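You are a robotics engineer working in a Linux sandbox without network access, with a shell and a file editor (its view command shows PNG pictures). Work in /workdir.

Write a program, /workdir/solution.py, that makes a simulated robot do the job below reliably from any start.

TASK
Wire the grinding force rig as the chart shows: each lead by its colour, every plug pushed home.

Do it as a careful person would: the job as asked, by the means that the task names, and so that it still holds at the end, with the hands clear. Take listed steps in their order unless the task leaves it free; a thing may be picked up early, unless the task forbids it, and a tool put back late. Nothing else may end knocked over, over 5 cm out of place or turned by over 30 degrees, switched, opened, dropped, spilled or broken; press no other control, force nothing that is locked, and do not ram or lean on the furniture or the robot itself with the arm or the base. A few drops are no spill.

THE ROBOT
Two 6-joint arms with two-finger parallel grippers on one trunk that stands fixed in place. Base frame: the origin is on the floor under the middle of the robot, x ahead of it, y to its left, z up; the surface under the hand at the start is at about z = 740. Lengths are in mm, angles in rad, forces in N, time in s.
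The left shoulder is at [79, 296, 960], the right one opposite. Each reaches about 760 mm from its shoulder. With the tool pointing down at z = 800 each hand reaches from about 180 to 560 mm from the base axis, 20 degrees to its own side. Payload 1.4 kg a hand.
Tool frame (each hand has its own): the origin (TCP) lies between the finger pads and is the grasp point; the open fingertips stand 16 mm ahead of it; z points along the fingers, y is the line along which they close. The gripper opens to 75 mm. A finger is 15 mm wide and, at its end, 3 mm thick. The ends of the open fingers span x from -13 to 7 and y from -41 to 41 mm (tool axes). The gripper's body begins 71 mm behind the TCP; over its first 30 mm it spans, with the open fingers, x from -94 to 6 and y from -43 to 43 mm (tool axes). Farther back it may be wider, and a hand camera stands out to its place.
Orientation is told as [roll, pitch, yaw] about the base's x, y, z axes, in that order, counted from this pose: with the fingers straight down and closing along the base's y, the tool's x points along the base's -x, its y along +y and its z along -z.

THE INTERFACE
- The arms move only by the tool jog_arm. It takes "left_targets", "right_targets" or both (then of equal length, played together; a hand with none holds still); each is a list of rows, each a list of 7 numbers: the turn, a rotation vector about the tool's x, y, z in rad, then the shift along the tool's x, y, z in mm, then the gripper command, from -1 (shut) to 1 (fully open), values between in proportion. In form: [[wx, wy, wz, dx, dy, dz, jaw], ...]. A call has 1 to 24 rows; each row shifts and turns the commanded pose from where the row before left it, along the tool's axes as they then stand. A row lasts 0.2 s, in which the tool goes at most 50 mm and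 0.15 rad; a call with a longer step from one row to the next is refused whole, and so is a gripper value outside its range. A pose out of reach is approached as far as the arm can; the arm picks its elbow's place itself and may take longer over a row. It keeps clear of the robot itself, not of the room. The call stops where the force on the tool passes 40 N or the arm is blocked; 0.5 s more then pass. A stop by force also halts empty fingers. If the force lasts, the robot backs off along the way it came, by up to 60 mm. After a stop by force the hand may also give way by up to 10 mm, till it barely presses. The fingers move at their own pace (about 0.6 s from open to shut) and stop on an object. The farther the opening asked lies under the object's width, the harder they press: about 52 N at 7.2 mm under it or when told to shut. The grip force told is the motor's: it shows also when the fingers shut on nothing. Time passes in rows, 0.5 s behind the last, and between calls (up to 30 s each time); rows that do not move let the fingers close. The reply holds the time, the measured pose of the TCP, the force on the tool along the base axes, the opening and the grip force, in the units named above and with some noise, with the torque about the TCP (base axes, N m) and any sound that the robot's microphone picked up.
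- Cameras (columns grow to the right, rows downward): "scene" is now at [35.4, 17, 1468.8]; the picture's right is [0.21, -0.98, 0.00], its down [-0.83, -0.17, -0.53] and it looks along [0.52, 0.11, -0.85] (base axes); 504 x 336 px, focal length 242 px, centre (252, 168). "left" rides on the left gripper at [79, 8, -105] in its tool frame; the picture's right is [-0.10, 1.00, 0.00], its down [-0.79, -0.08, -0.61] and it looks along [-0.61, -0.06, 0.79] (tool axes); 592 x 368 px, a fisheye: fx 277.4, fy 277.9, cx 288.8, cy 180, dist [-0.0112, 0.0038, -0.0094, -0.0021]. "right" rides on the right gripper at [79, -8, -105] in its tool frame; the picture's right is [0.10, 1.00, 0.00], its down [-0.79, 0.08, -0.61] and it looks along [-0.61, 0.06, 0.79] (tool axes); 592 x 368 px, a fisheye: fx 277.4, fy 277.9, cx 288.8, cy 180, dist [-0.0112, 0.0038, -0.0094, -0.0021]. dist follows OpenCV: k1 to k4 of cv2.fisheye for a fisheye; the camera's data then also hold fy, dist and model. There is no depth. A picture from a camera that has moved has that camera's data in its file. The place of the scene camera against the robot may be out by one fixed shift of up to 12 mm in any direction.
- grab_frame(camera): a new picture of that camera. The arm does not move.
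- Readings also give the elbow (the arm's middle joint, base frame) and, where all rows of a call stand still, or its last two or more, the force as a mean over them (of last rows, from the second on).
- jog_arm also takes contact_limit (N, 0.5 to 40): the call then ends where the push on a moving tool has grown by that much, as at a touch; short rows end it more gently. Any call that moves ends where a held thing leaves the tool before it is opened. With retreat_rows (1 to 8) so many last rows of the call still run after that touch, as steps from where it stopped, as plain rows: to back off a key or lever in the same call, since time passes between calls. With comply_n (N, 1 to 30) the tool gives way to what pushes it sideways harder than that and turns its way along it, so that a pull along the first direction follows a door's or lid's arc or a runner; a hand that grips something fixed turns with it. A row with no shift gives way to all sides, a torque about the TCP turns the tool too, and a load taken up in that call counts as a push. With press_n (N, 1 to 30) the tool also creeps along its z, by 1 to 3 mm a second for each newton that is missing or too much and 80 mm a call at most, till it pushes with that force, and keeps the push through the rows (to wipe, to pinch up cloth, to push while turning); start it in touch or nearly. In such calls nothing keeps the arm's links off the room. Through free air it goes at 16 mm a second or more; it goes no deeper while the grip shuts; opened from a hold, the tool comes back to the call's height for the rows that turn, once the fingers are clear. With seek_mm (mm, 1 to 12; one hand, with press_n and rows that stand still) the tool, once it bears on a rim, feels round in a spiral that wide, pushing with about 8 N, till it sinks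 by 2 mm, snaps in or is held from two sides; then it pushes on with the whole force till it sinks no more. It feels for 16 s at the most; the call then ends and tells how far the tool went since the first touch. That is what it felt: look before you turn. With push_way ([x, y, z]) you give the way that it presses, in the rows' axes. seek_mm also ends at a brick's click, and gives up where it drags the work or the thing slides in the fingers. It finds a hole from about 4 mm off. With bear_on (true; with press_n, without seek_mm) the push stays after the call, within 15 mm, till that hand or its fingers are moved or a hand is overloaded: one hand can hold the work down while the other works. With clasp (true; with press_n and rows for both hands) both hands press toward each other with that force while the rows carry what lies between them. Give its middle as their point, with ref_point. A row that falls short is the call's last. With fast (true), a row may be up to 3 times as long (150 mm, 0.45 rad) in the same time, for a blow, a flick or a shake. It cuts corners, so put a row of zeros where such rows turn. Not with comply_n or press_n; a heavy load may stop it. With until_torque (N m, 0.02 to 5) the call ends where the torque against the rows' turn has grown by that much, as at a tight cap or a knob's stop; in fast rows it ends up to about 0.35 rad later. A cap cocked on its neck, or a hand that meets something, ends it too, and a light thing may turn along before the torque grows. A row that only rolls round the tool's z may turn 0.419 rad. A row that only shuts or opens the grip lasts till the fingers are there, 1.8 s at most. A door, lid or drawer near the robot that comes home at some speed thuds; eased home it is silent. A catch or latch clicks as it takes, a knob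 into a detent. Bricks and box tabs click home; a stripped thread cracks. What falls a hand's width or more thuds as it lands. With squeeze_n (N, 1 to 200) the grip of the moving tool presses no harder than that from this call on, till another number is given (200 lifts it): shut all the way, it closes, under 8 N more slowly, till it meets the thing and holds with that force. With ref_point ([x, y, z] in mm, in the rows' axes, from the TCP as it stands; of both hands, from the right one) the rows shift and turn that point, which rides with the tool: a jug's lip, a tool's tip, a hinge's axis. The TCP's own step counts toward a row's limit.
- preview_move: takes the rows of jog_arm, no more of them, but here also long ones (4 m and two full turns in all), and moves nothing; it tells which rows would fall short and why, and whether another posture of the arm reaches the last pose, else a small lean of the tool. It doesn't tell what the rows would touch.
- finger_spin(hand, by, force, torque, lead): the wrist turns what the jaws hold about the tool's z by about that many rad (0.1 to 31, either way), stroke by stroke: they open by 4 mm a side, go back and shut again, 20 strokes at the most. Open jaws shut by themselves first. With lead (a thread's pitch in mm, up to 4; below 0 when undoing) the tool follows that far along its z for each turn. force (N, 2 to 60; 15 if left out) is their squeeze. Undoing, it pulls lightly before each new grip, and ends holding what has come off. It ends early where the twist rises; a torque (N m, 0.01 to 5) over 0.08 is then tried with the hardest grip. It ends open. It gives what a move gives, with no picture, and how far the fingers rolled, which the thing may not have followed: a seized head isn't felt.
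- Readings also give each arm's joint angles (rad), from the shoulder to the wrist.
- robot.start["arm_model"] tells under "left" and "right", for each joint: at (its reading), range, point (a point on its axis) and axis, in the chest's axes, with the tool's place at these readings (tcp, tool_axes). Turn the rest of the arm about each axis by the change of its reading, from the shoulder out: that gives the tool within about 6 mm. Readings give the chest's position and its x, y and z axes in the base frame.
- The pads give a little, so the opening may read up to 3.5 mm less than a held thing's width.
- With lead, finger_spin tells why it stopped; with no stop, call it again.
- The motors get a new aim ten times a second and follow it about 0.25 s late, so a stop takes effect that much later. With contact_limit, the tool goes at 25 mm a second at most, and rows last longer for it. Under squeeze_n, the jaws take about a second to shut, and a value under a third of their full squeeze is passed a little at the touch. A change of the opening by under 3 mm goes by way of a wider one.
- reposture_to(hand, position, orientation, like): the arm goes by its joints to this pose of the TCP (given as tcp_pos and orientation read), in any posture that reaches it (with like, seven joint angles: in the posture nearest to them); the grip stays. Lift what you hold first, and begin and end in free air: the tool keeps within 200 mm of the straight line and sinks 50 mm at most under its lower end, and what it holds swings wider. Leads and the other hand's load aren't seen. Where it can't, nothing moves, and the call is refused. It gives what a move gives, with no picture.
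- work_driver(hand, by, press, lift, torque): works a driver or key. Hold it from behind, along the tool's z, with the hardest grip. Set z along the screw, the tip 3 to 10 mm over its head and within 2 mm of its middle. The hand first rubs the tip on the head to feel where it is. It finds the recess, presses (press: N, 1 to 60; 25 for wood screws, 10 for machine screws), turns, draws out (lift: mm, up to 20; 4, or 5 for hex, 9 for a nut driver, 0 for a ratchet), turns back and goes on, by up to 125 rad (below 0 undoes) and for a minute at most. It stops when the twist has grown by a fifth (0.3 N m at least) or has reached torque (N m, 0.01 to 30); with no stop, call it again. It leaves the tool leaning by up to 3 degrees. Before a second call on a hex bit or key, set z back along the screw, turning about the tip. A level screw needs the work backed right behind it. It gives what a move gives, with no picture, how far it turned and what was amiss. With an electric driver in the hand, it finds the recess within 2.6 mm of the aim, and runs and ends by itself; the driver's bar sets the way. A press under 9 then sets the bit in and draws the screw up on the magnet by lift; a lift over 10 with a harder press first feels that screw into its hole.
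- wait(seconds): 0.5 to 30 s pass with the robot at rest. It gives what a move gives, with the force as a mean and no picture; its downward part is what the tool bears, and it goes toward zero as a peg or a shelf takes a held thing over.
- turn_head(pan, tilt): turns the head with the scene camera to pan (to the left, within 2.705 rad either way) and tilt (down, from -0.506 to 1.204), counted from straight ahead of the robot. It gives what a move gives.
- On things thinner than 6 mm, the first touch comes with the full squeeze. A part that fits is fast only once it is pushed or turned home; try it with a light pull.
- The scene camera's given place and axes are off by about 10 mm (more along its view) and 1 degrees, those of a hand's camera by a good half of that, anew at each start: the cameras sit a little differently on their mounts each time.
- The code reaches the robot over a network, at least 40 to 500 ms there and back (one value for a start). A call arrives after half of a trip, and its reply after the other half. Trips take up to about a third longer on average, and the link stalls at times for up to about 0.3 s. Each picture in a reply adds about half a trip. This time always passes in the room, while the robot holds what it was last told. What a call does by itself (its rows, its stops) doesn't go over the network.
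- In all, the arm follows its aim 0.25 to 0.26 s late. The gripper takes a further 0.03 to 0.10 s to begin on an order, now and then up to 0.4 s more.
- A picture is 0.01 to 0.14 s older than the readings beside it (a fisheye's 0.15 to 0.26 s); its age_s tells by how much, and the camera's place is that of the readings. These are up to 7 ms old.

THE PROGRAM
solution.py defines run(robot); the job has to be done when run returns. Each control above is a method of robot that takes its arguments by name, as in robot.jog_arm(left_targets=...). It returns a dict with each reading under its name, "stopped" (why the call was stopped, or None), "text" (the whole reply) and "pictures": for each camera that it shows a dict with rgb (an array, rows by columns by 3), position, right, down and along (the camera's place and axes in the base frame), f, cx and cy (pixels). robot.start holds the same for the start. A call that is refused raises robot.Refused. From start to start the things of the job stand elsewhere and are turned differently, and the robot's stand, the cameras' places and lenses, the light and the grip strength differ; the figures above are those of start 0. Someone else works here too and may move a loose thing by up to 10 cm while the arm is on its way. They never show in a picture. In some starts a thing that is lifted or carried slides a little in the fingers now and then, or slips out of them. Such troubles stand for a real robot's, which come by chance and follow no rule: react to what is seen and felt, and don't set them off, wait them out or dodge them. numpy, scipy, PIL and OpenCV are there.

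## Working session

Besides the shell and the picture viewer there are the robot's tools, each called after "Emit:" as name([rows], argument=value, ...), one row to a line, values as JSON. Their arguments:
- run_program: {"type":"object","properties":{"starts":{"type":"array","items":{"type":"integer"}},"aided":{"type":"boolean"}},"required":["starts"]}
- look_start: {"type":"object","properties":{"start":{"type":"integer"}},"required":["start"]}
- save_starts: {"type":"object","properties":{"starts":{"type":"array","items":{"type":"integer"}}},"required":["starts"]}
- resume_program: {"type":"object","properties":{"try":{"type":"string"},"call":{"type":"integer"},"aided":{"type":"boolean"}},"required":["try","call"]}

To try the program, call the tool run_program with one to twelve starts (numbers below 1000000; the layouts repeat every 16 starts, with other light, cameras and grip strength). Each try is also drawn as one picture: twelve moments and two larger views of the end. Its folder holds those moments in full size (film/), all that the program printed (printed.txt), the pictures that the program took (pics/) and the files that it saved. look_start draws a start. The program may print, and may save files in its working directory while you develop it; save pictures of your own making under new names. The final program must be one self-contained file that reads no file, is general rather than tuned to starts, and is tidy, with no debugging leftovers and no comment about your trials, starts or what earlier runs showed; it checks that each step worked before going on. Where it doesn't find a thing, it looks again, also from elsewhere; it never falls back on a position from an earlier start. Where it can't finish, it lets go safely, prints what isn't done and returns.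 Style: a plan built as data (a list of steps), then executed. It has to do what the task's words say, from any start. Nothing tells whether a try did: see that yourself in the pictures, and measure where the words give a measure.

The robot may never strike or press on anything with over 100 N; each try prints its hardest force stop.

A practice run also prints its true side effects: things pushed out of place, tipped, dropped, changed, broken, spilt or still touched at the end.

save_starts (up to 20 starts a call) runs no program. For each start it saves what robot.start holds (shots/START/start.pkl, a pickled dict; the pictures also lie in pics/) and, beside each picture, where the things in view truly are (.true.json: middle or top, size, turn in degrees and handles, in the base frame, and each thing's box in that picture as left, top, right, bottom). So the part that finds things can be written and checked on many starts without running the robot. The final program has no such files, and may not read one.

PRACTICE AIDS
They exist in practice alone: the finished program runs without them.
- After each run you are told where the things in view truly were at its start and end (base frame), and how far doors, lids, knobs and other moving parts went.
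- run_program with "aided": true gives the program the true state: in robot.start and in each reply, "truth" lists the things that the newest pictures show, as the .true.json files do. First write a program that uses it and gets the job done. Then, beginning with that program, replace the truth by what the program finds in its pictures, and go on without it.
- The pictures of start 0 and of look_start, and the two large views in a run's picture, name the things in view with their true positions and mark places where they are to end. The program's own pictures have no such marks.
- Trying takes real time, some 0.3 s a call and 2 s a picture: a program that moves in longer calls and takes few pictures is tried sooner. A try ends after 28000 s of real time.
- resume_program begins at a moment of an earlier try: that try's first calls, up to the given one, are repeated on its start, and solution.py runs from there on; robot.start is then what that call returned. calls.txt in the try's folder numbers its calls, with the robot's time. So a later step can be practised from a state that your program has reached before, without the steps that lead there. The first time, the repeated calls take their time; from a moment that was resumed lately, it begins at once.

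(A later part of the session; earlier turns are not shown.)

```bash
cd /workdir && cat src/p0_head.py src/p1_arm.py
```

```text
"""Wire the grinding force rig as its chart shows.

Lengths are in mm, angles in rad, forces in N, all in the robot's base frame.
"""
from collections import namedtuple
from contextlib import suppress
from itertools import combinations, product

import cv2
import numpy as np
from scipy.optimize import least_squares, minimize
from scipy.spatial.transform import Rotation

UP = np.array([0.0, 0.0, 1.0])
TABLE = 740.0

# The chart: each lead's two sockets, the left one first.
CHART = {
    "red": (("force plate", "X"), ("amplifier", "B")),
    "green": (("force plate", "Y"), ("amplifier", "C")),
    "blue": (("force plate", "Z"), ("amplifier", "A")),
    "white": (("amplifier", "OUT"), ("logger", "FORCE")),
    "yellow": (("logger", "HEAT"), ("heat probe", "OUT")),
}

# The rig from left to right: box size, and each socket's place to the right of the front's middle.
Box = namedtuple("Box", "width depth height sockets")
RIG = {
    "force plate": Box(170, 110, 99, {"X": -45, "Y": 0, "Z": 45}),
    "amplifier": Box(220, 180, 85, {"A": -80, "B": -35, "C": 10, "OUT": 80}),
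    "logger": Box(150, 120, 85, {"FORCE": -35, "HEAT": 35}),
    "heat probe": Box(90, 90, 70, {"OUT": 0}),
}
SOCKET_Z = TABLE + 40
DEVICES_OF = {"left": ("force plate", "amplifier"), "right": ("heat probe", "logger", "amplifier")}


class Trouble(Exception):
    """A step did not work."""


# ---------------------------------------------------------------- geometry

def unit(v):
    return v / (np.linalg.norm(v, axis=-1, keepdims=True) + 1e-12)


def wrap(angle):
    return (angle + np.pi) % (2 * np.pi) - np.pi


def heading(yaw):
    return np.array([np.cos(yaw), np.sin(yaw), 0.0])


def rightward(yaw):
    return heading(yaw - np.pi / 2)


def bearing(v):
    return np.arctan2(v[..., 1], v[..., 0])


def apart(a, b):
    """Distance seen from above."""
    return np.linalg.norm(a[..., :2] - b[..., :2], axis=-1)


def turn(rotvec):
    return Rotation.from_rotvec(rotvec).as_matrix()


def turn_between(a, b):
    """Rotation vector, in the base frame, that takes orientation a to b."""
    return Rotation.from_matrix(b @ a.T).as_rotvec()


FINGERS_DOWN = np.diag([-1.0, 1.0, -1.0])


def attitude(yaw, pitch=0.0, roll=0.0):
    """Tool axes: fingers swung forward by pitch, rolled about the heading, facing yaw."""
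    return Rotation.from_euler("yxz", [-pitch, roll, yaw]).as_matrix() @ FINGERS_DOWN


# ---------------------------------------------------------------- arms

# Sections of a finger along the tool's z: (z, x of its front edge, thickness); its rear edge is at x = 5.5.
FINGER = ((16, -4.5, 2.5), (-4, -32, 5.9), (-45, -62, 32))
JOINTS, ELBOW = [0, 1, 3, 4, 5, 6], 2
TRUNK = np.array([215.0, 440.0, 875.0])  # the hand keeps out of the robot's own block: up to this x, |y| and z
DECK_X, DECK_Z = 205.0, 825.0            # that block's upper front edge
STIFFNESS = np.array([80.0, 80.0, 80.0, 10.0, 10.0, 10.0])  # N m / rad
# What the readings leave out, with usual values and their spread: each joint's offset, sag (rad / N m)
# and backlash; the camera's shift and turn on its mount; the arm's height.
OFFSET, SAG, BACKLASH = slice(0, 6), slice(6, 12), slice(12, 18)
MOUNT_SHIFT, MOUNT_TURN, HEIGHT = slice(18, 21), slice(21, 24), 24
ERROR_USUAL = np.r_[np.zeros(6), 0.05 / STIFFNESS, np.array([1.5, 0.4, 0.4, 1.2, 1.2, 1.3]) / 1000, np.zeros(6), 4.8]
ERROR_SPREAD = np.r_[np.repeat([0.01, 0.05], 3), 0.015 / STIFFNESS, np.full(6, 0.0006), np.repeat([6, 0.012], 3), 1.5]


class Chain:
    """Kinematics of one arm; forward() also takes stacks of joint vectors."""

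    def __init__(self, start, side):
        model, chest = start["arm_model"][side], np.array(start["chest position"])
        self.home = np.array(model["at"])[JOINTS]
        self.limits = np.array(model["range"])[JOINTS]
        self.limits[ELBOW] = 0.74, 2.86  # stretched farther, the arm sways; folded farther, it nears its own shoulder
        self.points = np.array(model["point"])[JOINTS] + chest
        self.axes = unit(np.array(model["axis"])[JOINTS])
        self.cross = np.array([np.cross(np.eye(3), axis) for axis in self.axes])
        self.tcp = np.array(model["tcp"]) + chest
        self.tool = Rotation.from_matrix(np.array(model["tool_axes"]).T).as_matrix()

    def forward(self, q):
        """TCP, tool axes, and each joint's axis and point."""
        angle = (q - self.home)[..., None, None]
        turns = np.eye(3) + np.sin(angle) * self.cross + (1 - np.cos(angle)) * (self.cross @ self.cross)
        rot = np.broadcast_to(np.eye(3), turns.shape[:-3] + (3, 3))
        shift, axes, points = 0.0, [], []
        for j in range(6):
            axes.append(rot @ self.axes[j])
            points.append(rot @ self.points[j] + shift)
            rot = rot @ turns[..., j, :, :]
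            shift = points[-1] - rot @ self.points[j]
        return rot @ self.tcp + shift, rot @ self.tool, np.stack(axes, -2), np.stack(points, -2)

    def weight_torque(self, q):
        """Rough torque (N m) of the links' weight on each joint."""
        tcp, rot, axes, points = self.forward(q)
        masses = [(1, 1.0, points[..., 2, :]), (2, 1.0, points[..., 3, :]),
                  (5, 1.0, tcp + rot @ np.array([-40.0, 0.0, -120.0]))]
        torque = 0.0
        for last_joint, kg, centre in masses:
            moment = np.cross(centre[..., None, :] - points, -0.00981 * kg * UP)
            torque = torque + (moment * axes).sum(-1) * (np.arange(6) <= last_joint)
        return torque

    def inverse(self, p, rot, q):
        """Joints near q for this pose, and how far (mm) they miss it."""
        weight = np.repeat([1.0, 200.0], 3)
        for _ in range(40):
            at, now, axes, points = self.forward(q)
            error = np.r_[p - at, turn_between(now, rot)] * weight
            if np.linalg.norm(error) < 0.005:
                break
            jac = np.hstack([np.cross(axes, at - points), axes]).T * weight[:, None]
            step = np.linalg.solve(jac.T @ jac + 10 * np.eye(6), jac.T @ error)
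            q = np.clip(q + step * min(1.0, 0.4 / (abs(step).max() + 1e-9)), *self.limits.T)
        return q, np.linalg.norm(error)


class Arm:
    """One arm, moved in true coordinates by way of its calibrated errors."""

    def __init__(self, robot, side):
        self.robot, self.side = robot, side
        self.chain = Chain(robot.start, side)
        self.sign = 1 if side == "left" else -1
        # Joint offsets turn the hand, but hardly shift it in the middle of its workspace.
        self.middle = np.array([420.0, self.sign * 280, 820])
        self.middle_q = self.chain.inverse(self.middle, FINGERS_DOWN, self.chain.home)[0]
        self.errors = ERROR_USUAL.copy()
        self.opening = 75.0
        self.snapped = self.cut_short = False
        self.barred = []  # poses that the arm was sent to and did not get to
        self.q, self.slack = self.chain.home, np.zeros(6)
        self.take_reply(robot.start)
        self.command = self.reading
        picture = robot.start["pictures"][side]
        p, rot = self.reading
        self.mount = rot.T @ (picture["position"] - p), rot.T @ camera_axes(picture)

    def take_reply(self, reply):
        self.reply = reply
        rot = Rotation.from_euler("xyz", reply[self.side + "_orientation"]).as_matrix() @ FINGERS_DOWN
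        self.reading = np.array(reply[self.side + "_tcp_pos"]), rot
        self.pass_through(self.chain.inverse(*self.reading, np.array(reply[self.side + "_joint angles"])[JOINTS])[0])
        self.width, self.force = reply[self.side + "_width"], np.array(reply[self.side + "_force"])

    def pass_through(self, q):
        """Note that the motors have turned to q, and which way their backlash is taken up (-1 to 1)."""
        self.slack = np.clip(self.slack + (q - self.q) / 0.0015, -1, 1)
        self.q = q

    def bend(self, q, slack, errors):
        return errors[OFFSET] + errors[SAG] * self.chain.weight_torque(q) - errors[BACKLASH] * slack

    def shift(self, errors):
        return self.middle - self.chain.forward(self.middle_q + errors[OFFSET])[0] + errors[HEIGHT] * UP

    def tool_pose(self, q, slack, errors):
        p, rot = self.chain.forward(q + self.bend(q, slack, errors))[:2]
        return p + self.shift(errors), rot

    def camera_mount(self, errors):
        return self.mount[0] + errors[MOUNT_SHIFT], self.mount[1] @ turn(errors[MOUNT_TURN])

    def camera_pose(self, q, slack, errors):
        p, rot = self.tool_pose(q, slack, errors)
        place, axes = self.camera_mount(errors)
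        return p + rot @ place, rot @ axes

    @property
    def pose(self):
        return self.tool_pose(self.q, self.slack, self.errors)

    def where(self, point):
        p, rot = self.pose
        return p + rot @ point

    def solve(self, p, rot, slack=0.0, exact=True):
        """Joint readings at which the tool truly has this pose (or nearly, if not exact); None if out of reach."""
        bent, miss = self.chain.inverse(p - self.shift(self.errors), rot, self.chain.home)
        q = bent
        for _ in range(3):
            q = bent - self.bend(q, slack, self.errors)
        within = np.clip(q, *(self.chain.limits + [0.06, -0.06]).T)
        reached = miss + 100 * abs(q - within).max() < (0.5 if exact else 15)
        clear = not self.meets_trunk(*self.chain.forward(within)[:2]) and not self.meets_trunk(p, rot, -6)
        return within if reached and clear else None

    def meets_trunk(self, p, rot, margin=0.0):
        return any((abs(point) < TRUNK + margin).all() for point in (p, p + rot @ self.mount[0]))

    def reaches(self, p, rot):
        barred = any(np.linalg.norm(p - at) < 20 and np.linalg.norm(turn_between(rot, axes)) < 0.3
                     for at, axes in self.barred)
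        return not barred and self.solve(p, rot) is not None

    def aim(self, p, rot, slack=0.0, exact=True):
        q = self.solve(p, rot, slack, exact)
        if q is None:
            raise Trouble(f"the {self.side} arm does not reach {np.round(p)}")
        return q

    def lead_for(self, q, force, point):
        """How far the soft joints' aim has to lead for a force at a point of the tool."""
        p, rot, axes, points = self.chain.forward(q)
        return np.cross(axes, p + rot @ point - points) @ force / 1000 / STIFFNESS

    def play(self, poses, step=48.0):
        """Go straight through poses of the motors' own frame; return why the call stopped, if it did."""
        rows, (p0, rot0) = [], self.command
        jaw = float(np.clip(self.opening / 37.5 - 1, -1, 1))
        for p, rot in poses:
            spin = turn_between(rot0, rot)
            count = int(max(np.linalg.norm(p - p0) / step, np.linalg.norm(spin) / 0.14)) + 1
            for k in range(count):
                axes = turn(spin * k / count) @ rot0
                rows.append([*map(float, spin @ axes / count), *map(float, (p - p0) @ axes / count), jaw])
            p0, rot0 = p, rot
        for first in range(0, len(rows), 24):
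            self.take_reply(self.robot.jog_arm(**{self.side + "_targets": rows[first:first + 24]}))
            self.snapped |= "snap" in self.reply["text"]
            self.cut_short |= "out of reach" in self.reply["text"]
            for l in self.reply["text"].split("\n"): #D
                if "heard" in l or "stopped" in l or "reach" in l: print("      !", self.robot.n, l) #D
            if self.reply["stopped"]:
                self.command = self.reading
                return self.reply["stopped"]
        self.command = p0, rot0
        return None

    def trace(self, targets, step=48.0):
        """Aim the motors at one joint target after the other."""
        return self.play([self.chain.forward(q)[:2] for q in targets], step)

    def go(self, *poses, rest=1, step=35.0):
        targets = [self.aim(*pose, exact=False) for pose in poses]
        for q in targets[:-1]:
            self.pass_through(q)
        if self.trace(targets + targets[-1:] * rest, step):
            raise Trouble(f"the {self.side} arm was stopped: {self.reply['stopped']}")

    def creep(self, point, goal, way, gaps, last=np.inf):
        """Bring a point of the tool toward a goal in short straight steps, each mending the last one's error.

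        Returns how far the point is then short of its last aim, and how far aside of it.
        """
        for last, gap in zip([last, *gaps], gaps):
            error = goal - gap * way - self.where(point)
            ahead = error @ way
            step = min(ahead, last - gap + 1) * way + 0.85 * (error - ahead * way)
            if self.play([(self.command[0] + step * min(1.0, 25 / np.linalg.norm(step)), self.command[1])]):
                raise Trouble(f"the {self.side} arm was stopped: {self.reply['stopped']}")
        error = goal - gaps[-1] * way - self.where(point)
        return error @ way, np.linalg.norm(np.cross(error, way))

    @property
    def astray(self):
        """Whether the hand is far from its command: it is held back, or the robot has cut a move short."""
        (p, rot), (at, now) = self.command, self.reading
        return np.linalg.norm(p - at) > 20 or np.linalg.norm(turn_between(now, rot)) > 0.1

    def start_afresh(self):
        """In free air: give the arm a command outright, a little above where it is, to count on from."""
        self.cut_short = False
        p, rot = self.reading[0] + 15 * UP, self.reading[1]
        self.take_reply(self.robot.reposture_to(
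            hand=self.side, position=p.tolist(), like=self.reply[self.side + "_joint angles"],
            orientation=Rotation.from_matrix(rot @ FINGERS_DOWN).as_euler("xyz").tolist()))
        self.command = self.reading if self.reply["stopped"] else (p, rot)

    def set_opening(self, opening):
        """Open or shut the fingers; a stop by force halts them, so they are told again."""
        self.opening = opening
        for _ in range(3):
            if not self.play([self.command] * 2):
                break

    def look(self):
        picture = self.robot.grab_frame(camera=self.side)["pictures"][self.side]
        print('      lag', np.round(self.command[0] - self.reading[0], 1), np.round(turn_between(self.reading[1], self.command[1]), 3)) #D
        rot = camera_axes(picture) @ self.mount[1].T
        q = self.chain.inverse(picture["position"] - rot @ self.mount[0], rot, self.q)[0]
        return View(picture, self, q, self.slack)
```

```bash
cd /workdir && cat src/p6_job.py
```

```text
# ---------------------------------------------------------------- the job

FINGERTIP = np.array([5.5, 0.0, 16.0])  # the fingers' rear corner, which is lowest when they are swung forward
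PLUG_WIDTH = 11.8                       # the opening read with a barrel in the fingers
EMPTY_WIDTH = 0.7                       # and the most that is read with nothing in them
DEPTH_HOME = 10.0                       # how deep the pin goes
PUSHES = (6, 8.5, 10.5, 12)             # a harder push would slide the device
ROCKING = ((0, 0), (1, 0), (0, 1), (-1, 0), (0, -1), (1, 0), (0, 0), (0, 0))
# Places over the left half of the bench from which to look for the devices; mirrored for the right arm.
LOOKOUTS = ((360, 350, 930), (360, 100, 930), (400, 230, 910), (400, 0, 920), (400, 450, 910), (300, 230, 940))
# Places at which to look for a lost lead: x, and y counted from between its sockets.
SEARCH_PLACES = ((380, 0), (380, -200), (380, 200), (270, -200), (270, 0), (270, 200), (470, -120), (470, 120),
                 (380, -400), (380, 400))

Grasp = namedtuple("Grasp", "yaw pitch roll opening floor", defaults=[TABLE])
Pinch = namedtuple("Pinch", "cost spot yaw reach grasp")
Step = namedtuple("Step", "action arguments tries")


def grasp_pose(spot, grasp, height=0.0):
    """The hand's pose with its fingertips this far over the bench, on either side of a spot."""
    rot = attitude(grasp.yaw, grasp.pitch, grasp.roll)
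    upward = attitude(grasp.yaw, 0, grasp.roll) @ -UP
    lowest = grasp.floor + height + (grasp.opening / 2 + 2) * abs(np.sin(grasp.roll))
    corner = spot - 6.5 * heading(grasp.yaw) + upward * (lowest - spot[2]) / upward[2]
    return corner - rot @ FINGERTIP, rot


def down_views(arm, spot, height):
    """Poses from which the hand's camera looks down on a spot; last, those where the robot's deck may hide it."""
    outward, poses = bearing(spot - arm.chain.points[0]), []
    for nearer, share, higher, pitch in product((0, 50, 100, 170), (0.4, 0.9), (0, 40, 80), (0.1, 0.3, 0.5, -0.1)):
        rot = attitude(share * outward, pitch)
        camera = spot - nearer * heading(outward)
        camera += (height + higher) * (UP - heading(share * outward) / np.tan(1.28 - pitch))
        hidden_up_to = DECK_X + (DECK_X - camera[0]) * (DECK_Z - spot[2]) / (camera[2] - DECK_Z)
        poses.append((max(hidden_up_to, spot[0] - 10), (camera - rot @ arm.mount[0], rot)))
    return [pose for _, pose in sorted(poses, key=lambda entry: entry[0])]


def side_for(sockets):
    return next(side for side, devices in DEVICES_OF.items() if all(device in devices for device, _ in sockets))


class Job:
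    """The steps of the plan, and what they know of the bench."""

    def __init__(self, robot):
        self.robot = robot
        self.arms = {side: Arm(robot, side) for side in DEVICES_OF}
        self.rig = Rig()
        self.loose = {colour: [] for colour in CHART}
        self.lengths = dict.fromkeys(CHART, SHORTEST_LEAD)
        self.misses, self.shifts = dict.fromkeys(CHART, 0), dict.fromkeys(CHART, 0)  # since a lead's last plug went in
        self.gripped = []
        self.touch_height = 0.0
        self.parked, self.surveyed, self.doubtful, self.pinned = set(), set(), set(), set()

    def free_sockets(self, colour):
        return [socket for socket in CHART[colour] if socket not in self.rig.plugged]

    # ------------------------------------------------------------ getting about

    def clearance(self, poses, opening, hold=None):
        points = hand_points(opening)
        if hold:
            points = np.vstack([points, hold.tip, cylinder(hold.centre, hold.axis, BARREL_RADIUS, -15, 15)[::5]])
        return self.rig.distance(np.array([p + points @ rot.T for p, rot in poses])).min()

    def way_to(self, arm, goal, hold=None, low=False):
        """The lowest way to a pose that keeps clear of the rig, over the cables unless told to stay low; or None."""
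        start, opening = arm.pose, max(arm.opening, arm.width)
        needed = min(15.0, self.clearance([start, goal], opening, hold) - 3)
        ways = [(0, 815), (40, 815), (0, 850), (40, 850)] + [(80, 830), (0, 930), (80, 930)] * (arm.opening > 0)
        if low or apart(start[0], goal[0]) < 60 or min(start[0][2], goal[0][2]) > 815:
            ways.insert(0, (0, 0))
        best = None
        for back, height in ways:
            way = [(np.array([p[0] - back, p[1], max(p[2], height)]), rot) for p, rot in (start, goal)] + [goal]
            between = [(p0 + (p1 - p0) * k, turn(turn_between(rot0, rot1) * k) @ rot0)
                       for (p0, rot0), (p1, rot1) in zip([start] + way, way) for k in np.linspace(0.1, 1, 10)]
            room = self.clearance(between, opening, hold)
            better = (best is None or room > best[0]) and not any(arm.meets_trunk(*pose, -6) for pose in between[10:])
            if better and all(arm.solve(*pose, exact=False) is not None for pose in between[9::5]):
                best = room, way
                if room >= needed:
                    break
        if best is None or best[0] < min(needed, 3):
            return None
        return [pose for pose, last in zip(best[1], [start] + best[1])
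                if pose is goal or np.linalg.norm(pose[0] - last[0]) + 99 * np.linalg.norm(pose[1] - last[1]) > 4]

    def can_go(self, arm, pose, room):
        return self.clearance([pose], arm.opening) > room and arm.reaches(*pose) and self.way_to(arm, pose)

    def travel(self, arm, goal, hold=None, rest=1, low=False):
        laden = arm.opening == 0
        if arm.cut_short and not laden:
            arm.start_afresh()
        way = self.way_to(arm, goal, hold, low)
        if not way:
            raise Trouble(f"no clear way for the {arm.side} arm")
        arm.go(*way, rest=rest, step=15 if low else 25 if laden else 40)
        if not laden and arm.astray:
            print('   ASTRAY', arm.command[0] - arm.reading[0], goal[0], self.robot.n, file=self.robot.out) #D
            arm.barred.append(goal)
            arm.start_afresh()
            raise Trouble(f"the {arm.side} arm did not get to {np.round(goal[0])}")

    def park(self, side):
        arm = self.arms[side]
        if side not in self.parked:
            self.travel(arm, (np.array([200.0, arm.sign * 560, 1000]), attitude(arm.sign * 0.9, 0.3)), rest=0)
            self.parked.add(side)

    def use(self, side):
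        """An arm to work with, the other being out of its way."""
        self.park("left" if side == "right" else "right")
        self.parked.discard(side)
        return self.arms[side]

    def put_down(self, arm, spot, grasp, height=45, low=False):
        self.travel(arm, grasp_pose(spot, grasp, height), rest=0, low=low)
        arm.go(grasp_pose(spot, grasp, max(self.touch_height + 1, 3)), step=12)
        arm.set_opening(grasp.opening + 4)
        arm.go(grasp_pose(spot, grasp, 50), rest=0, step=15)

    def let_go(self, arm):
        """If the hand is shut, put what it holds back where it lay, and open it."""
        try:
            if arm.opening == 0 and arm.width > EMPTY_WIDTH:
                self.put_down(arm, *self.gripped[-1])
        finally:
            if arm.opening == 0:
                arm.set_opening(26.0)

    # ------------------------------------------------------------ looking at the rig

    def look_at(self, arm, device, swing, rise, pitch, roll=0.0):
        """A picture of a device's front, from swing to its left and from rise above; None if out of reach."""
        middle, yaw = on_front(self.rig.poses[device], 0.0), self.rig.poses[device][2] / 2
        rot = attitude(yaw + 1.25 * swing, pitch, roll)
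        arm.opening = 75.0
        for distance in (250, 290, 340):
            camera = middle + distance * (np.sin(rise) * UP - np.cos(rise) * heading(yaw + swing))
            pose = camera - rot @ arm.mount[0], rot
            if self.can_go(arm, pose, 30):
                self.travel(arm, pose)
                return arm.look()
        return None

    def scan(self, arm):
        """Pictures of the row of devices from well above, one after the other."""
        arm.opening = 75.0
        for x, y, z in LOOKOUTS:
            pose = np.array([x, arm.sign * y, z], float), attitude(0, 0.6)
            if self.can_go(arm, pose, 20):
                self.travel(arm, pose)
                yield arm.look()

    def survey(self, side):
        """Find this arm's devices and calibrate the arm on their sockets."""
        arm, rig, devices, views = self.use(side), self.rig, DEVICES_OF[side], []

        def calibrate():
            sightings = [seen for view in views for seen in rig.sightings(view) if seen.device in rig.poses]
            if not sightings:
                raise Trouble("no socket is to be seen")
            others = {device: pose for device, pose in rig.poses.items() if device not in devices and self.surveyed}
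            misfit = rig.calibrate(arm, sightings, find_fingertips(views), sorted({seen.device for seen in sightings}))
            rig.poses.update(others)
            return sightings, misfit

        for view in self.scan(arm):
            views.append(view)
            for seen in rig.sightings(view):
                if seen.device not in rig.poses:
                    rig.place_roughly(seen)
            if len(views) > 1 and set(devices) <= set(rig.poses):
                break
        else:
            raise Trouble("not found: " + ", ".join(sorted(set(devices) - set(rig.poses))))
        for device in devices:
            calibrate()
            for angles in ((0.65, 0.55, 0.45, -0.25), (0, 0.36, 0.75, 0), (-0.65, 0.5, 0.6, 0.25))[::-arm.sign]:
                views += filter(None, [self.look_at(arm, device, *angles)])
        sightings, misfit = calibrate()
        print(side, len(views), len(sightings), np.round(np.sort(misfit)[[len(misfit)//2,-3,-2,-1]], 2), rig.poses) #D
        self.robot.extra.append((side, arm.errors.copy(), {k: v.copy() for k, v in rig.poses.items()})) #D
        if np.median(misfit) > 1.0:
            raise Trouble(f"the {side} arm's pictures do not agree")
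        probe = [seen for seen in sightings if seen.device == "heat probe"]
        if "heat probe" in devices and probe:
            rig.face(sorted(probe, key=lambda seen: apart(seen.view.place, rig.poses["heat probe"]))[:4])
        self.doubtful |= {seen.device for seen, off in zip(sightings, misfit) if off > 5 and seen.device in devices}
        self.surveyed.add(side)

    def relocate(self, arm, device):
        """Find a device again that may have been moved: from near by, else from above first."""
        rig, before = self.rig, self.rig.poses[device]
        free = sum((device, label) not in rig.plugged for label in RIG[device].sockets)
        print('   relocate', device) #D

        def whole(views):
            return (seen for view in views if view for seen in rig.sightings(view)
                    if seen.device == device and len(seen.offsets) == free)

        def close_looks():
            return list(whole(self.look_at(arm, device, swing, 0.55, 0.55) for swing in (0.45, 0, -0.45)))

        if free:
            sightings = close_looks()
            first = next(whole(self.scan(arm)), None) if len(sightings) < 2 else None
            if first:
                rig.place_roughly(first)
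                sightings = close_looks()
            if len(sightings) > 1:
                rig.follow(sightings, (30.0, 30.0, 0.2))
            if len(sightings) < 2 or max(map(rig.misplaced, sightings)) > 6:
                rig.poses[device] = before
                raise Trouble(f"the {device} is not found again")
            if free == 1:
                rig.face(sightings)
        print('   moved', rig.poses[device] - before) #D
        self.doubtful.discard(device)

    def inspect(self, side):
        """Check that each plug on this arm's side still sits in its socket."""
        arm = self.use(side)
        for device in DEVICES_OF[side]:
            unseen = [socket for socket, colour in self.rig.plugged.items()
                      if socket[0] == device and side_for(CHART[colour]) == side]
            for angles in ((0, 0.7, 0.2), (0.4, 0.6, 0.35), (-0.4, 0.6, 0.35)):
                view = self.look_at(arm, device, *angles) if unseen else None
                if view:
                    unseen = [socket for socket in unseen
                              if not seated(view, *self.rig.socket(socket), self.rig.plugged[socket])]
            for socket in unseen:
                print('   UNSEATED', socket) #D
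                del self.rig.plugged[socket]
                self.doubtful.add(device)

    # ------------------------------------------------------------ looking at the leads

    def plugs_on(self, bench, colour):
        """The plugs in view that may be a lead's loose ends."""
        if not self.free_sockets(colour):
            return []
        anchor = self.anchor(colour)
        return [plug for plug in bench.plugs(colour) if anchor is None or apart(plug.centre, anchor) < LONGEST_LEAD]

    def look_down(self, arm, spot, height=225):
        """Look at the bench round a spot from above, and note the plugs there."""
        arm.opening = 75.0
        pose = next((pose for pose in down_views(arm, spot, height) if self.can_go(arm, pose, 20)), None)
        if pose is None:
            raise Trouble(f"the {arm.side} arm cannot look at {np.round(spot)}")
        self.travel(arm, pose)
        view = arm.look()
        self.doubtful |= {seen.device for seen in self.rig.sightings(view)
                          if seen.device in DEVICES_OF[arm.side] and self.rig.misplaced(seen) > 10}
        bench = Bench(view, self.rig, spot, 260.0, 1.2)
        for colour, known in self.loose.items():
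            out_of_sight = [plug for plug in known if not bench.shows(plug.centre)]
            plugs = sorted(self.plugs_on(bench, colour) + out_of_sight, key=lambda plug: -plug.score)
            self.loose[colour] = [plug for k, plug in enumerate(plugs)
                                  if all(apart(plug.centre, other.centre) > 30 for other in plugs[:k])]
        return bench

    def search(self, side):
        """Look over this arm's side of the bench for the leads."""
        arm = self.use(side)
        for y in (20, 250, 470):
            self.look_down(arm, np.array([340.0, arm.sign * y, LYING_Z]), 250)
        for colour, plugs in self.loose.items():
            if len(plugs) > 1:
                self.lengths[colour] = np.clip(apart(plugs[0].centre, plugs[1].centre), SHORTEST_LEAD, LONGEST_LEAD)
        print({c: [(p.centre[:2].round().tolist(), round(np.degrees(p.yaw)), round(float(p.score), 2)) for p in l] for c, l in self.loose.items()}) #D

    def forget(self, colour, gone):
        self.loose[colour] = [plug for plug in self.loose[colour] if apart(plug.centre, gone.centre) > 30]

    def anchor(self, colour):
        """Where a lead's cable leaves its plugged end, if it has one."""
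        for socket in CHART[colour]:
< truncated lines 288-442 >
...r), np.arange(-210, 211, 15.0)
        targets = plane_grid(plug.centre, heading(0), rightward(0), steps, steps)
        room = bench.room(bench.others(colour) | ~bench.seen)
        own_room = bench.room(bench.beyond(colour, plug.centre, pinch.reach + 60))
        stretches = (room, np.linspace(-max(pinch.reach, 45), 20, 8)), (own_room, (-15, 20))
        distance, options = self.rig.distance(targets), []
        far_enough = min(40 * self.shifts[colour], 140)  # a lead that keeps springing back is drawn ever farther
        for spin in np.linspace(-2.0, 2.0, 11):
            yaw = pinch.yaw + spin
            spots = targets - pinch.reach * heading(yaw)
            free, own = (np.min([bench.at(image, targets + along * heading(yaw)) for along in lengths], 0)
                         for image, lengths in stretches)
            move = apart(spots, pinch.spot) + 45 * abs(spin)
            cost = (move + 3 * np.maximum(far_enough - move, 0) + 1.5 * np.maximum(100 - distance, 0)
                    + 3 * np.maximum(25 - own, 0) + 5 * np.maximum(35 - free, 0) + 20 * np.maximum(17 - free, 0))
            allowed = ((np.minimum(targets[..., 0] - 25, spots[..., 0]) > FARTHEST_EDGE - 5)
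                       & (distance > 55) & (apart(targets, plug.centre) + 60 * abs(spin) > 40))
            if pinch.reach:
                # A plug trails behind the pinch, the more so the more cable there is between them.
                askew = abs(wrap(bearing(plug.centre - spots) - yaw))
                cost += 60 * askew
                allowed &= (askew < 40 / pinch.reach) & (apart(spots, plug.centre) > 1.25 * pinch.reach)
            if anchor is not None:
                tether = max(self.lengths[colour] - pinch.reach - 70, apart(pinch.spot, anchor))
                allowed &= apart(spots, anchor) < tether
                cost += 40 * np.maximum(abs(wrap(bearing(spots - anchor) - yaw)) - 0.8, 0) * (pinch.reach == 0)
            options += [(*option, spin) for option in zip(cost[allowed], targets[allowed], spots[allowed])]
        return sorted(options, key=lambda option: option[0])

    def plan_shift(self, arm, bench, wide, colour, plug):
        """The cheapest pinch and place after which the plug can be taken."""
        bench = max((bench, wide), key=lambda view: min(len(view.tail(colour, plug)), 24))
        ways = []
        for pinch in sorted(self.pinches(arm, bench, colour, plug), key=lambda pinch: pinch.cost)[:10]:
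            for cost, target, new, spin in self.places(wide, colour, plug, pinch)[:400]:
                yaw, laid = wrap(pinch.yaw + spin), pinch.grasp._replace(yaw=pinch.grasp.yaw + spin)
                if ways and pinch.cost + cost / 4 > ways[-1][0]:
                    break
                if (abs(yaw) < 2.1 and self.fits(arm, new, laid, 10)
                        and self.fits(arm, target, Grasp(yaw, PITCH, 0, 26), 20)
                        and self.fits(arm, target, Grasp(yaw + 0.3 * np.sign(yaw), PITCH, 0, 26))):
                    ways.append((pinch.cost + cost / 4, pinch, new, laid, Plug(target, yaw, 0.5)))
                    break
        if not ways:
            raise Trouble(f"there is no way to lay the {colour} plug free")
        print('   SHIFT', colour, ways[-1], 'call', self.robot.n) #D
        return ways[-1][1:]

    def shift(self, arm, bench, colour, plug):
        """Draw a lead's end out to where its plug can be taken."""
        wide = self.look_down(arm, np.array([min(plug.centre[0], 370.0), plug.centre[1], LYING_Z]), 300)
        pinch, new, laid, expected = self.plan_shift(arm, bench, wide, colour, plug)
        arm.opening = pinch.grasp.opening
        self.travel(arm, grasp_pose(pinch.spot, pinch.grasp, 45), rest=0)
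        self.close_on(arm, pinch.spot, pinch.grasp, 5 if pinch.reach else PLUG_WIDTH)
        print('   width', arm.width) #D
        if arm.width < EMPTY_WIDTH:
            raise Trouble(f"the fingers missed the {colour} lead")
        height = 18 if wide.headroom(colour, np.linspace(pinch.spot, new, 30)).min() > 20 else 55
        arm.go(grasp_pose(pinch.spot, pinch.grasp, height), rest=0, step=12)
        arm.look() #D
        self.shifts[colour] += 1
        self.forget(colour, plug)
        self.loose[colour].insert(0, expected)
        self.put_down(arm, new, laid, height, low=True)

    # ------------------------------------------------------------ plugging in

    def sight_socket(self, arm, hold, socket, roll, gap):
        """Hold the plug this far before its socket and look; return the ring's place and the hold as seen."""
        device, label = socket
        camera = arm.camera_mount(arm.errors)[0]
        for aside in (0, 4, -4):
            point, yaw = self.rig.socket(socket)
            ring = hold.tip + gap * hold.axis
            aside += camera[1] * (1 - np.linalg.norm(ring - camera) / np.linalg.norm(hold.centre - camera))
            goal = point - aside * attitude(yaw, hold.pitch, roll)[:, 1] - 4 * UP
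            self.travel(arm, hold.pose(goal - (gap + 6) * heading(yaw), yaw, roll), hold, rest=0)
            arm.creep(hold.tip, goal, heading(yaw), (gap + 3, gap))
            self.check_grip(arm, self.colour_of(socket))
            view = arm.look()
            self.robot.extra.append(('aim', len(self.robot.log) - 1, socket, gap, point, yaw)) #D
            hold = hold.as_seen(view)
            pixel = ring_near(view, point, yaw, 7)
            print('   ring score', round(view.ring_score, 2)) #D
            sightings = [seen for seen in self.rig.sightings(view)
                         if seen.device == device and self.rig.misplaced(seen) < 8]
            if pixel is not None:
                sightings.append(Sighting(view, device, np.array([RIG[device].sockets[label]], float), pixel[None]))
            if sightings:
                self.rig.follow(sightings)
            if pixel is not None:
                point, yaw = self.rig.socket(socket)
                print('   ring', view.on_plane(pixel, point, heading(yaw)) - point, point - self.robot.extra[-1][4]) #D
                return view.on_plane(pixel, point, heading(yaw)), hold
        self.doubtful.add(device)
        raise Trouble(f"socket {label} of the {device} is not where it was")

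    @staticmethod
    def colour_of(socket):
        return next(colour for colour, sockets in CHART.items() if socket in sockets)

    def push_home(self, arm, hold, point, yaw, roll):
        """Feed the pin in and rock the plug under a growing push; True once it is fast, else it is drawn out again."""
        inward = heading(yaw)

        def depth():
            return (arm.where(hold.tip) - point) @ inward

        def pushing(depth, force, swing=0.0, nod=0.0):
            q = arm.aim(*hold.pose(point + depth * inward, yaw + 0.07 * swing, roll, 0.06 * nod), arm.slack)
            return q + arm.lead_for(q, force * inward, hold.tip)

        def state(): #D
            d = arm.where(hold.tip) - point #D
            return np.array([d @ inward, d @ rightward(yaw), d[2]]), arm.width #D
        short, aside = arm.creep(hold.tip, point, inward, (26, 17, 11, 7.5, 4.5))
        print('   before', *state()) #D
        if short > 5 or aside > 4:
            raise Trouble("something holds the plug back")
        arm.snapped = False
        arm.creep(hold.tip, point, inward, (2, -0.5, -3))
        print('   in', *state()) #D
        home = DEPTH_HOME
        for force in PUSHES:
            if arm.snapped or depth() > home + 8 or arm.width < PLUG_WIDTH - 1.5 or force > 9 and depth() < 3:
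                break
            reached = min(depth() + 1, home)
            arm.trace([pushing(reached, force, *rock) for rock in ROCKING])
            if force == PUSHES[0]:
                home = np.clip(depth() + 4, DEPTH_HOME, DEPTH_HOME + 8)
            print('   push', force, *state()) #D
        reached = depth() - 2
        arm.trace([pushing(reached, force) for force in (5, 2, 0, 0)])
        print('   rest', *state()) #D
        if arm.snapped:
            return True
        arm.look() #D
        arm.trace([pushing(reached - 2 * k, -1, *rock) for k, rock in enumerate(ROCKING)])
        print('   out', *state()) #D
        if depth() > home - 3:
            arm.trace([pushing(depth(), 0)] * 2)
            return True
        return False

    def plug_in(self, arm, hold, colour, socket):
        """Put the held plug into its socket, let go and see that it stays."""
        point, yaw = self.rig.socket(socket)
        roll = max((0, 0.15, -0.15, 0.3, -0.3), key=lambda roll: min(8, self.clearance(
            [hold.pose(point + depth * heading(yaw), yaw, roll) for depth in (-60, -25, 10)], 24)) - abs(roll))
        for gap in (80, 68, 56):
            if arm.solve(*hold.pose(point - (gap + 10) * heading(yaw), yaw, roll)) is not None:
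                hold = self.sight_socket(arm, hold, socket, roll, gap)[1]
                break
        for aside, above in ((0, 0), (0, 0), (0, 1.8), (0, -1.8), (1.8, 0), (-1.8, 0)):
            point, hold = self.sight_socket(arm, hold, socket, roll, 42)
            yaw = self.rig.socket(socket)[1]
            if abs(hold.pitch - PITCH - 0.04) > 0.15:
                raise Trouble(f"the {colour} plug has turned in the fingers")
            if self.push_home(arm, hold, point + aside * rightward(yaw) + above * UP, yaw, roll):
                break
        else:
            raise Trouble(f"the {colour} plug does not go in")
        arm.set_opening(24.0)
        p, rot = arm.pose
        arm.go((p + 25 * UP - 4 * heading(yaw), rot), (p + 55 * UP - 25 * heading(yaw), rot), step=15)
        self.robot.extra.append(('home', len(self.robot.log), socket, colour, point, yaw)) #D
        if not seated(arm.look(), point, yaw, colour):
            raise Trouble(f"the {colour} plug did not stay in")
        self.rig.plugged[socket] = colour

    def pairings(self, colour):
        """Each loose end with its socket; first the one whose move drags or, worse, pushes the other end least."""
        sockets = self.free_sockets(colour)
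        plugs = sorted(self.loose[colour][:len(sockets)], key=lambda plug: -plug.centre[1])
        if len(plugs) == 1:
            return [(plugs[0], sockets[0 if np.sin(plugs[0].yaw) > 0 else -1])]

        def disturbance(end):
            point, yaw = self.rig.socket(sockets[end])
            span = apart(point - 120 * heading(yaw), plugs[1 - end].centre)
            return max(0.4 * (span - 0.9 * self.lengths[colour]), 0.7 * self.lengths[colour] - span)

        return [(plugs[end], sockets[end]) for end in sorted(range(len(plugs)), key=disturbance)]

    def connect(self, colour):
        """Plug in one more end of a lead, shifting it first if it cannot be taken as it lies."""
        if not self.free_sockets(colour):
            return
        arm, shifts = self.use(side_for(CHART[colour])), 0
        for _ in range(6):
            for device in self.doubtful & set(DEVICES_OF[arm.side]):
                self.relocate(arm, device)
            if not self.loose[colour]:
                self.find(arm, colour)
            blocked = []
            for guess, socket in self.pairings(colour):
                bench, plug = self.examine(arm, colour, guess)
                if plug is None or self.doubtful & set(DEVICES_OF[arm.side]):
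                    continue
                print(colour, socket, plug.centre, round(np.degrees(plug.yaw)), plug.score, 'call', self.robot.n, 'pic', len(self.robot.log) - 1) #D
                grasp = self.choose_grasp(arm, bench, colour, plug, patient=shifts < 3)
                if grasp and (shifts or self.misses[colour] % 3 < 2):
                    self.misses[colour] += 1
                    hold = self.take(arm, colour, plug, grasp)
                    self.plug_in(arm, hold, colour, socket)
                    self.drag(colour, plug, socket)
                    self.misses[colour] = self.shifts[colour] = 0
                    return
                blocked.append((bench, plug))
            if blocked:
                bench, plug = blocked[(shifts + self.misses[colour]) % len(blocked)]
                shifts += 1
                self.shift(arm, bench, colour, plug)
        raise Trouble(f"no end of the {colour} lead can be taken")

    def drag(self, colour, taken, socket):
        """Forget a plug that has been taken, and guess where it will drag the lead's other end."""
        point, yaw = self.rig.socket(socket)
        held = (point - 110 * heading(yaw)) * [1, 1, 0] + LYING_Z * UP
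        reach = 0.9 * self.lengths[colour]
        self.forget(colour, taken)
        self.loose[colour] = [
            plug._replace(centre=held + unit(plug.centre - held) * min(apart(plug.centre, held), reach))
            for plug in self.loose[colour][:len(self.free_sockets(colour))]]

    # ------------------------------------------------------------ the plan

    def wiring_plan(self):
        """A step for each plug still loose.

        Leads near the devices go first, before other cables hang over them; those with a covered plug go last.
        """
        def rank(colour):
            plugs = self.loose[colour][:2]
            return any(plug.covered for plug in plugs), -np.mean([plug.centre[0] for plug in plugs] or [0])

        colours = [colour for colour in CHART if side_for(CHART[colour]) in self.surveyed and colour not in self.pinned]
        return [Step(self.connect, (colour,), 4)
                for colour in sorted(colours, key=rank) for _ in self.free_sockets(colour)]

    def execute(self, plan):
        """Do each step; after one that fails, empty the hands and try it again."""
        for action, arguments, tries in plan:
            for _ in range(tries):
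                try:
                    action(*arguments)
                    break
                except (Trouble, self.robot.Refused) as trouble:
                    print(f"{action.__name__} {' '.join(arguments)}: {trouble}")
                    print('TROUBLE', action.__name__, arguments, trouble, file=self.robot.out) #D
                    for arm in self.arms.values():
                        with suppress(Trouble, self.robot.Refused):
                            self.let_go(arm)


def run(robot):
    job = Job(robot)
    job.execute([Step(action, (side,), 3) for side in DEVICES_OF for action in (job.survey, job.search)]
                + [Step(job.check_free, (colour,), 2) for colour in CHART])
    for _ in range(3):  # a plug that is left over, or found loose at the inspection, goes into the next plan
        plan = job.wiring_plan()
        if plan:
            job.execute(plan + [Step(job.inspect, (side,), 2) for side in sorted(job.surveyed)])
    job.execute([Step(job.park, (side,), 3) for side in DEVICES_OF])
    for colour in CHART:
        for device, label in job.free_sockets(colour):
            print(f"Not done: the {colour} lead is not in socket {label} of the {device}.")
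            print('NOT DONE', colour, device, label, file=robot.out) #D
```

```bash
cd /workdir && sed -n 240,400p src/p6_job.py; cat src/e_log.py src/e_try.py
```

```text
            for socket in unseen:
                print('   UNSEATED', socket) #D
                del self.rig.plugged[socket]
                self.doubtful.add(device)

    # ------------------------------------------------------------ looking at the leads

    def plugs_on(self, bench, colour):
        """The plugs in view that may be a lead's loose ends."""
        if not self.free_sockets(colour):
            return []
        anchor = self.anchor(colour)
        return [plug for plug in bench.plugs(colour) if anchor is None or apart(plug.centre, anchor) < LONGEST_LEAD]

    def look_down(self, arm, spot, height=225):
        """Look at the bench round a spot from above, and note the plugs there."""
        arm.opening = 75.0
        pose = next((pose for pose in down_views(arm, spot, height) if self.can_go(arm, pose, 20)), None)
        if pose is None:
            raise Trouble(f"the {arm.side} arm cannot look at {np.round(spot)}")
        self.travel(arm, pose)
        view = arm.look()
        self.doubtful |= {seen.device for seen in self.rig.sightings(view)
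                          if seen.device in DEVICES_OF[arm.side] and self.rig.misplaced(seen) > 10}
        bench = Bench(view, self.rig, spot, 260.0, 1.2)
        for colour, known in self.loose.items():
            out_of_sight = [plug for plug in known if not bench.shows(plug.centre)]
            plugs = sorted(self.plugs_on(bench, colour) + out_of_sight, key=lambda plug: -plug.score)
            self.loose[colour] = [plug for k, plug in enumerate(plugs)
                                  if all(apart(plug.centre, other.centre) > 30 for other in plugs[:k])]
        return bench

    def search(self, side):
        """Look over this arm's side of the bench for the leads."""
        arm = self.use(side)
        for y in (20, 250, 470):
            self.look_down(arm, np.array([340.0, arm.sign * y, LYING_Z]), 250)
        for colour, plugs in self.loose.items():
            if len(plugs) > 1:
                self.lengths[colour] = np.clip(apart(plugs[0].centre, plugs[1].centre), SHORTEST_LEAD, LONGEST_LEAD)
        print({c: [(p.centre[:2].round().tolist(), round(np.degrees(p.yaw)), round(float(p.score), 2)) for p in l] for c, l in self.loose.items()}) #D

    def forget(self, colour, gone):
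        self.loose[colour] = [plug for plug in self.loose[colour] if apart(plug.centre, gone.centre) > 30]

    def anchor(self, colour):
        """Where a lead's cable leaves its plugged end, if it has one."""
        for socket in CHART[colour]:
            if socket in self.rig.plugged:
                point, yaw = self.rig.socket(socket)
                return point - 40 * heading(yaw)
        return None

    def find(self, arm, colour):
        """Look from place to place for a loose end of a lead; a hidden plug is guessed from its cable."""
        middle, courses = np.mean([self.rig.socket(socket)[0] for socket in CHART[colour]], 0), []
        for x, aside in SEARCH_PLACES:
            bench = self.look_down(arm, np.array([x, np.clip(middle[1] + aside, -560, 560), LYING_Z]), 250)
            if self.loose[colour]:
                return
            courses += bench.courses(colour)
        if not courses:
            raise Trouble(f"the {colour} lead is not found")
        course, anchor = max(courses, key=len), self.anchor(colour)
        course = max((course, course[::-1]), key=lambda way: apart(way[-1], middle if anchor is None else anchor))
        yaw = bearing(course[-1] - course[-4])
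        self.loose[colour] = [Plug(course[-1] + BOOT_END * heading(yaw), yaw, 0.0)]

    def examine(self, arm, colour, guess):
        """A close look at a plug: the bench round it, and the plug as it lies now.

        That is None if it is gone, and has a score of 0 if the cable ends there but no plug shows.
        """
        for _ in range(3):
            self.forget(colour, guess)
            bench = self.look_down(arm, guess.centre)
            near = [plug for plug in self.plugs_on(bench, colour) if apart(plug.centre, guess.centre) < 160]
            if not near:
                break
            plug = min(near, key=lambda plug: apart(plug.centre, guess.centre) - 150 * min(plug.score, 0.7))
            if apart(plug.centre, guess.centre) < (70 if bench.shows(plug.centre) else 15):
                return bench, plug
            guess = plug
        self.forget(colour, guess)
        faint = bench.plug_at(colour, guess.centre)
        if faint.score > FAINT and apart(faint.centre, guess.centre) < 10:
            return bench, faint
        onward = bench.cable(colour, guess.centre - BOOT_END * heading(guess.yaw), guess.yaw)
        return bench, guess._replace(score=0.0) if len(bench.tail(colour, guess)) > 8 > len(onward) - 2 else None

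    def check_free(self, colour):
        """Look whether a device stands on a lead. Pulling at it would drag the device along, so it is left alone."""
        rig, plugs = self.rig, self.loose[colour][:2]
        line = np.linspace(plugs[0].centre, plugs[1].centre, 60) if len(plugs) == 2 else None
        if line is None or rig.distance(line).min() > 5:
            return
        nearest = line[rig.distance(line).argmin()]
        device, end = min(product(rig.poses, (-1, 1)), key=lambda corner: apart(rig.corner(*corner)[0], nearest))
        corner, along, back = rig.corner(device, end)
        if self.look_down(self.use(side_for(CHART[colour])), corner).runs_under(colour, corner, along, back):
            print(f"The {device} stands on the {colour} lead, which has to be freed by hand.")
            print('PINNED', colour, device, file=self.robot.out) #D
            self.pinned.add(colour)

    # ------------------------------------------------------------ taking and shifting

    def fits(self, arm, spot, grasp, room=4.0):
        poses = [grasp_pose(spot, grasp, height) for height in (0, 38)]
        return self.clearance(poses, grasp.opening) > room and all(arm.reaches(*pose) for pose in poses)

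    def choose_grasp(self, arm, bench, colour, plug, patient):
        """A grasp from which the plug can go straight into its socket, or None."""
        print('   clutter', [bench.clutter(colour, plug.centre, plug.yaw, o, 7, 24) for o in (26, 23, 20)], bench.headroom(colour, bench.tail(colour, plug)[:7]).min(), plug.covered) #D
        if plug.score == 0 or patient and bench.headroom(colour, bench.tail(colour, plug)[:7]).min() < 3:
            return None
        for opening in (26, 23, 20):
            if bench.clutter(colour, plug.centre, plug.yaw, opening, 7, 24) <= (8 if patient else 60):
                for room, roll in product((9, 5), (0, 0.12, -0.12, 0.22, -0.22)):
                    if self.fits(arm, plug.centre, Grasp(plug.yaw, PITCH, roll, opening), room):
                        return Grasp(plug.yaw, PITCH, roll, opening)
        return None

    def close_on(self, arm, spot, grasp, width):
        """Set the fingertips down on the bench on either side of a spot and shut them on a thing this wide.

        A rolled hand stands on one finger, so it is set down again when they are nearly shut.
        """
        down = attitude(grasp.yaw, 0, grasp.roll) @ UP
        self.gripped.append((spot, grasp))
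        arm.go(grasp_pose(spot, grasp, 27), rest=0)

        def lower(opening, *steps):
            p, rot = grasp_pose(spot, grasp._replace(opening=opening))
            return arm.creep(FINGERTIP, p + rot @ FINGERTIP, down, *steps)[0]

        lower(grasp.opening, (20, 14, 8))
        in_air = arm.force
        for opening, gaps in [(grasp.opening, (4, 1))] + [(width + 5, (1,))] * bool(grasp.roll):
            if opening != arm.opening:
                arm.set_opening(opening)
            for gap in (*gaps, -2, -4.5, -7):
                short = lower(opening, (gap,), gap + 3)
                if short > (1.2 if gap < 0 else 3.5) or (in_air - arm.force) @ down > 9:
                    break
            print('   down', 0, 0, round(short + gap, 1), gap, arm.force, arm.command[0] - arm.reading[0], in_air[2]) #D
            self.touch_height = short + gap
            if self.touch_height > 9:
                arm.go(grasp_pose(spot, grasp, 38), rest=0)
                raise Trouble("the fingers do not get down to the bench")
        arm.set_opening(0.0)

    def take(self, arm, colour, plug, grasp):
        """Pick a plug up by its barrel and return how it sits in the fingers."""
        arm.opening = grasp.opening
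        self.travel(arm, grasp_pose(plug.centre, grasp, 38))
        near = Bench(arm.look(), self.rig, plug.centre, 90.0, 0.7).fit_plug(colour, plug.centre, plug.yaw)
        shift, turned = near.centre - plug.centre, wrap(near.yaw - plug.yaw)
        along, aside = shift @ heading(plug.yaw), shift @ rightward(plug.yaw)
        print('   near', round(along, 1), round(aside, 1), round(np.degrees(turned), 1), near.score) #D
        if near.score < 0.35 or abs(along) > 16 or abs(aside) > 8 or abs(turned) > 0.2:
            # The hand's own shadow can hide a plug, so a second look from above is believed.
import pickle, traceback
np.set_printoptions(precision=2,suppress=True,linewidth=200)
class Logged:
    def __init__(s,robot): s._r=robot; s.log=[]; s.extra=[]; s.n=0
    def __getattr__(s,k): return getattr(s._r,k)
    def grab_frame(s,camera):
        r=s._r.grab_frame(camera=camera); s.n+=1
        import inspect
        s.log.append([camera,r.get('truth'),'/'.join(f.function for f in inspect.stack()[2:4])]); return r
    def jog_arm(s,**k):
        s.n+=1
        if s.n>1000: raise RuntimeError('dev budget')
        return s._r.jog_arm(**k)
    def reposture_to(s,**k): s.n+=1; return s._r.reposture_to(**k)
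    def turn_head(s,**k): s.n+=1; return s._r.turn_head(**k)
    def save(s):
        pickle.dump((s.log,{k:v for k,v in s._r.start.items() if k!='pictures'}),open('log.pkl','wb')); pickle.dump(s.extra,open('extra.pkl','wb'))
_run=run
def run(robot):
    import sys,time
    robot=Logged(robot); robot.out=sys.stdout; sys.stdout=open('trace.txt','w',buffering=1); t=time.time()
    try: _run(robot)
    except Exception: traceback.print_exc()
    sys.stdout.close();sys.stdout=robot.out
    print('real',round(time.time()-t),'cpu',round(time.process_time()),'pics',len(robot.log))
    robot.save()
```

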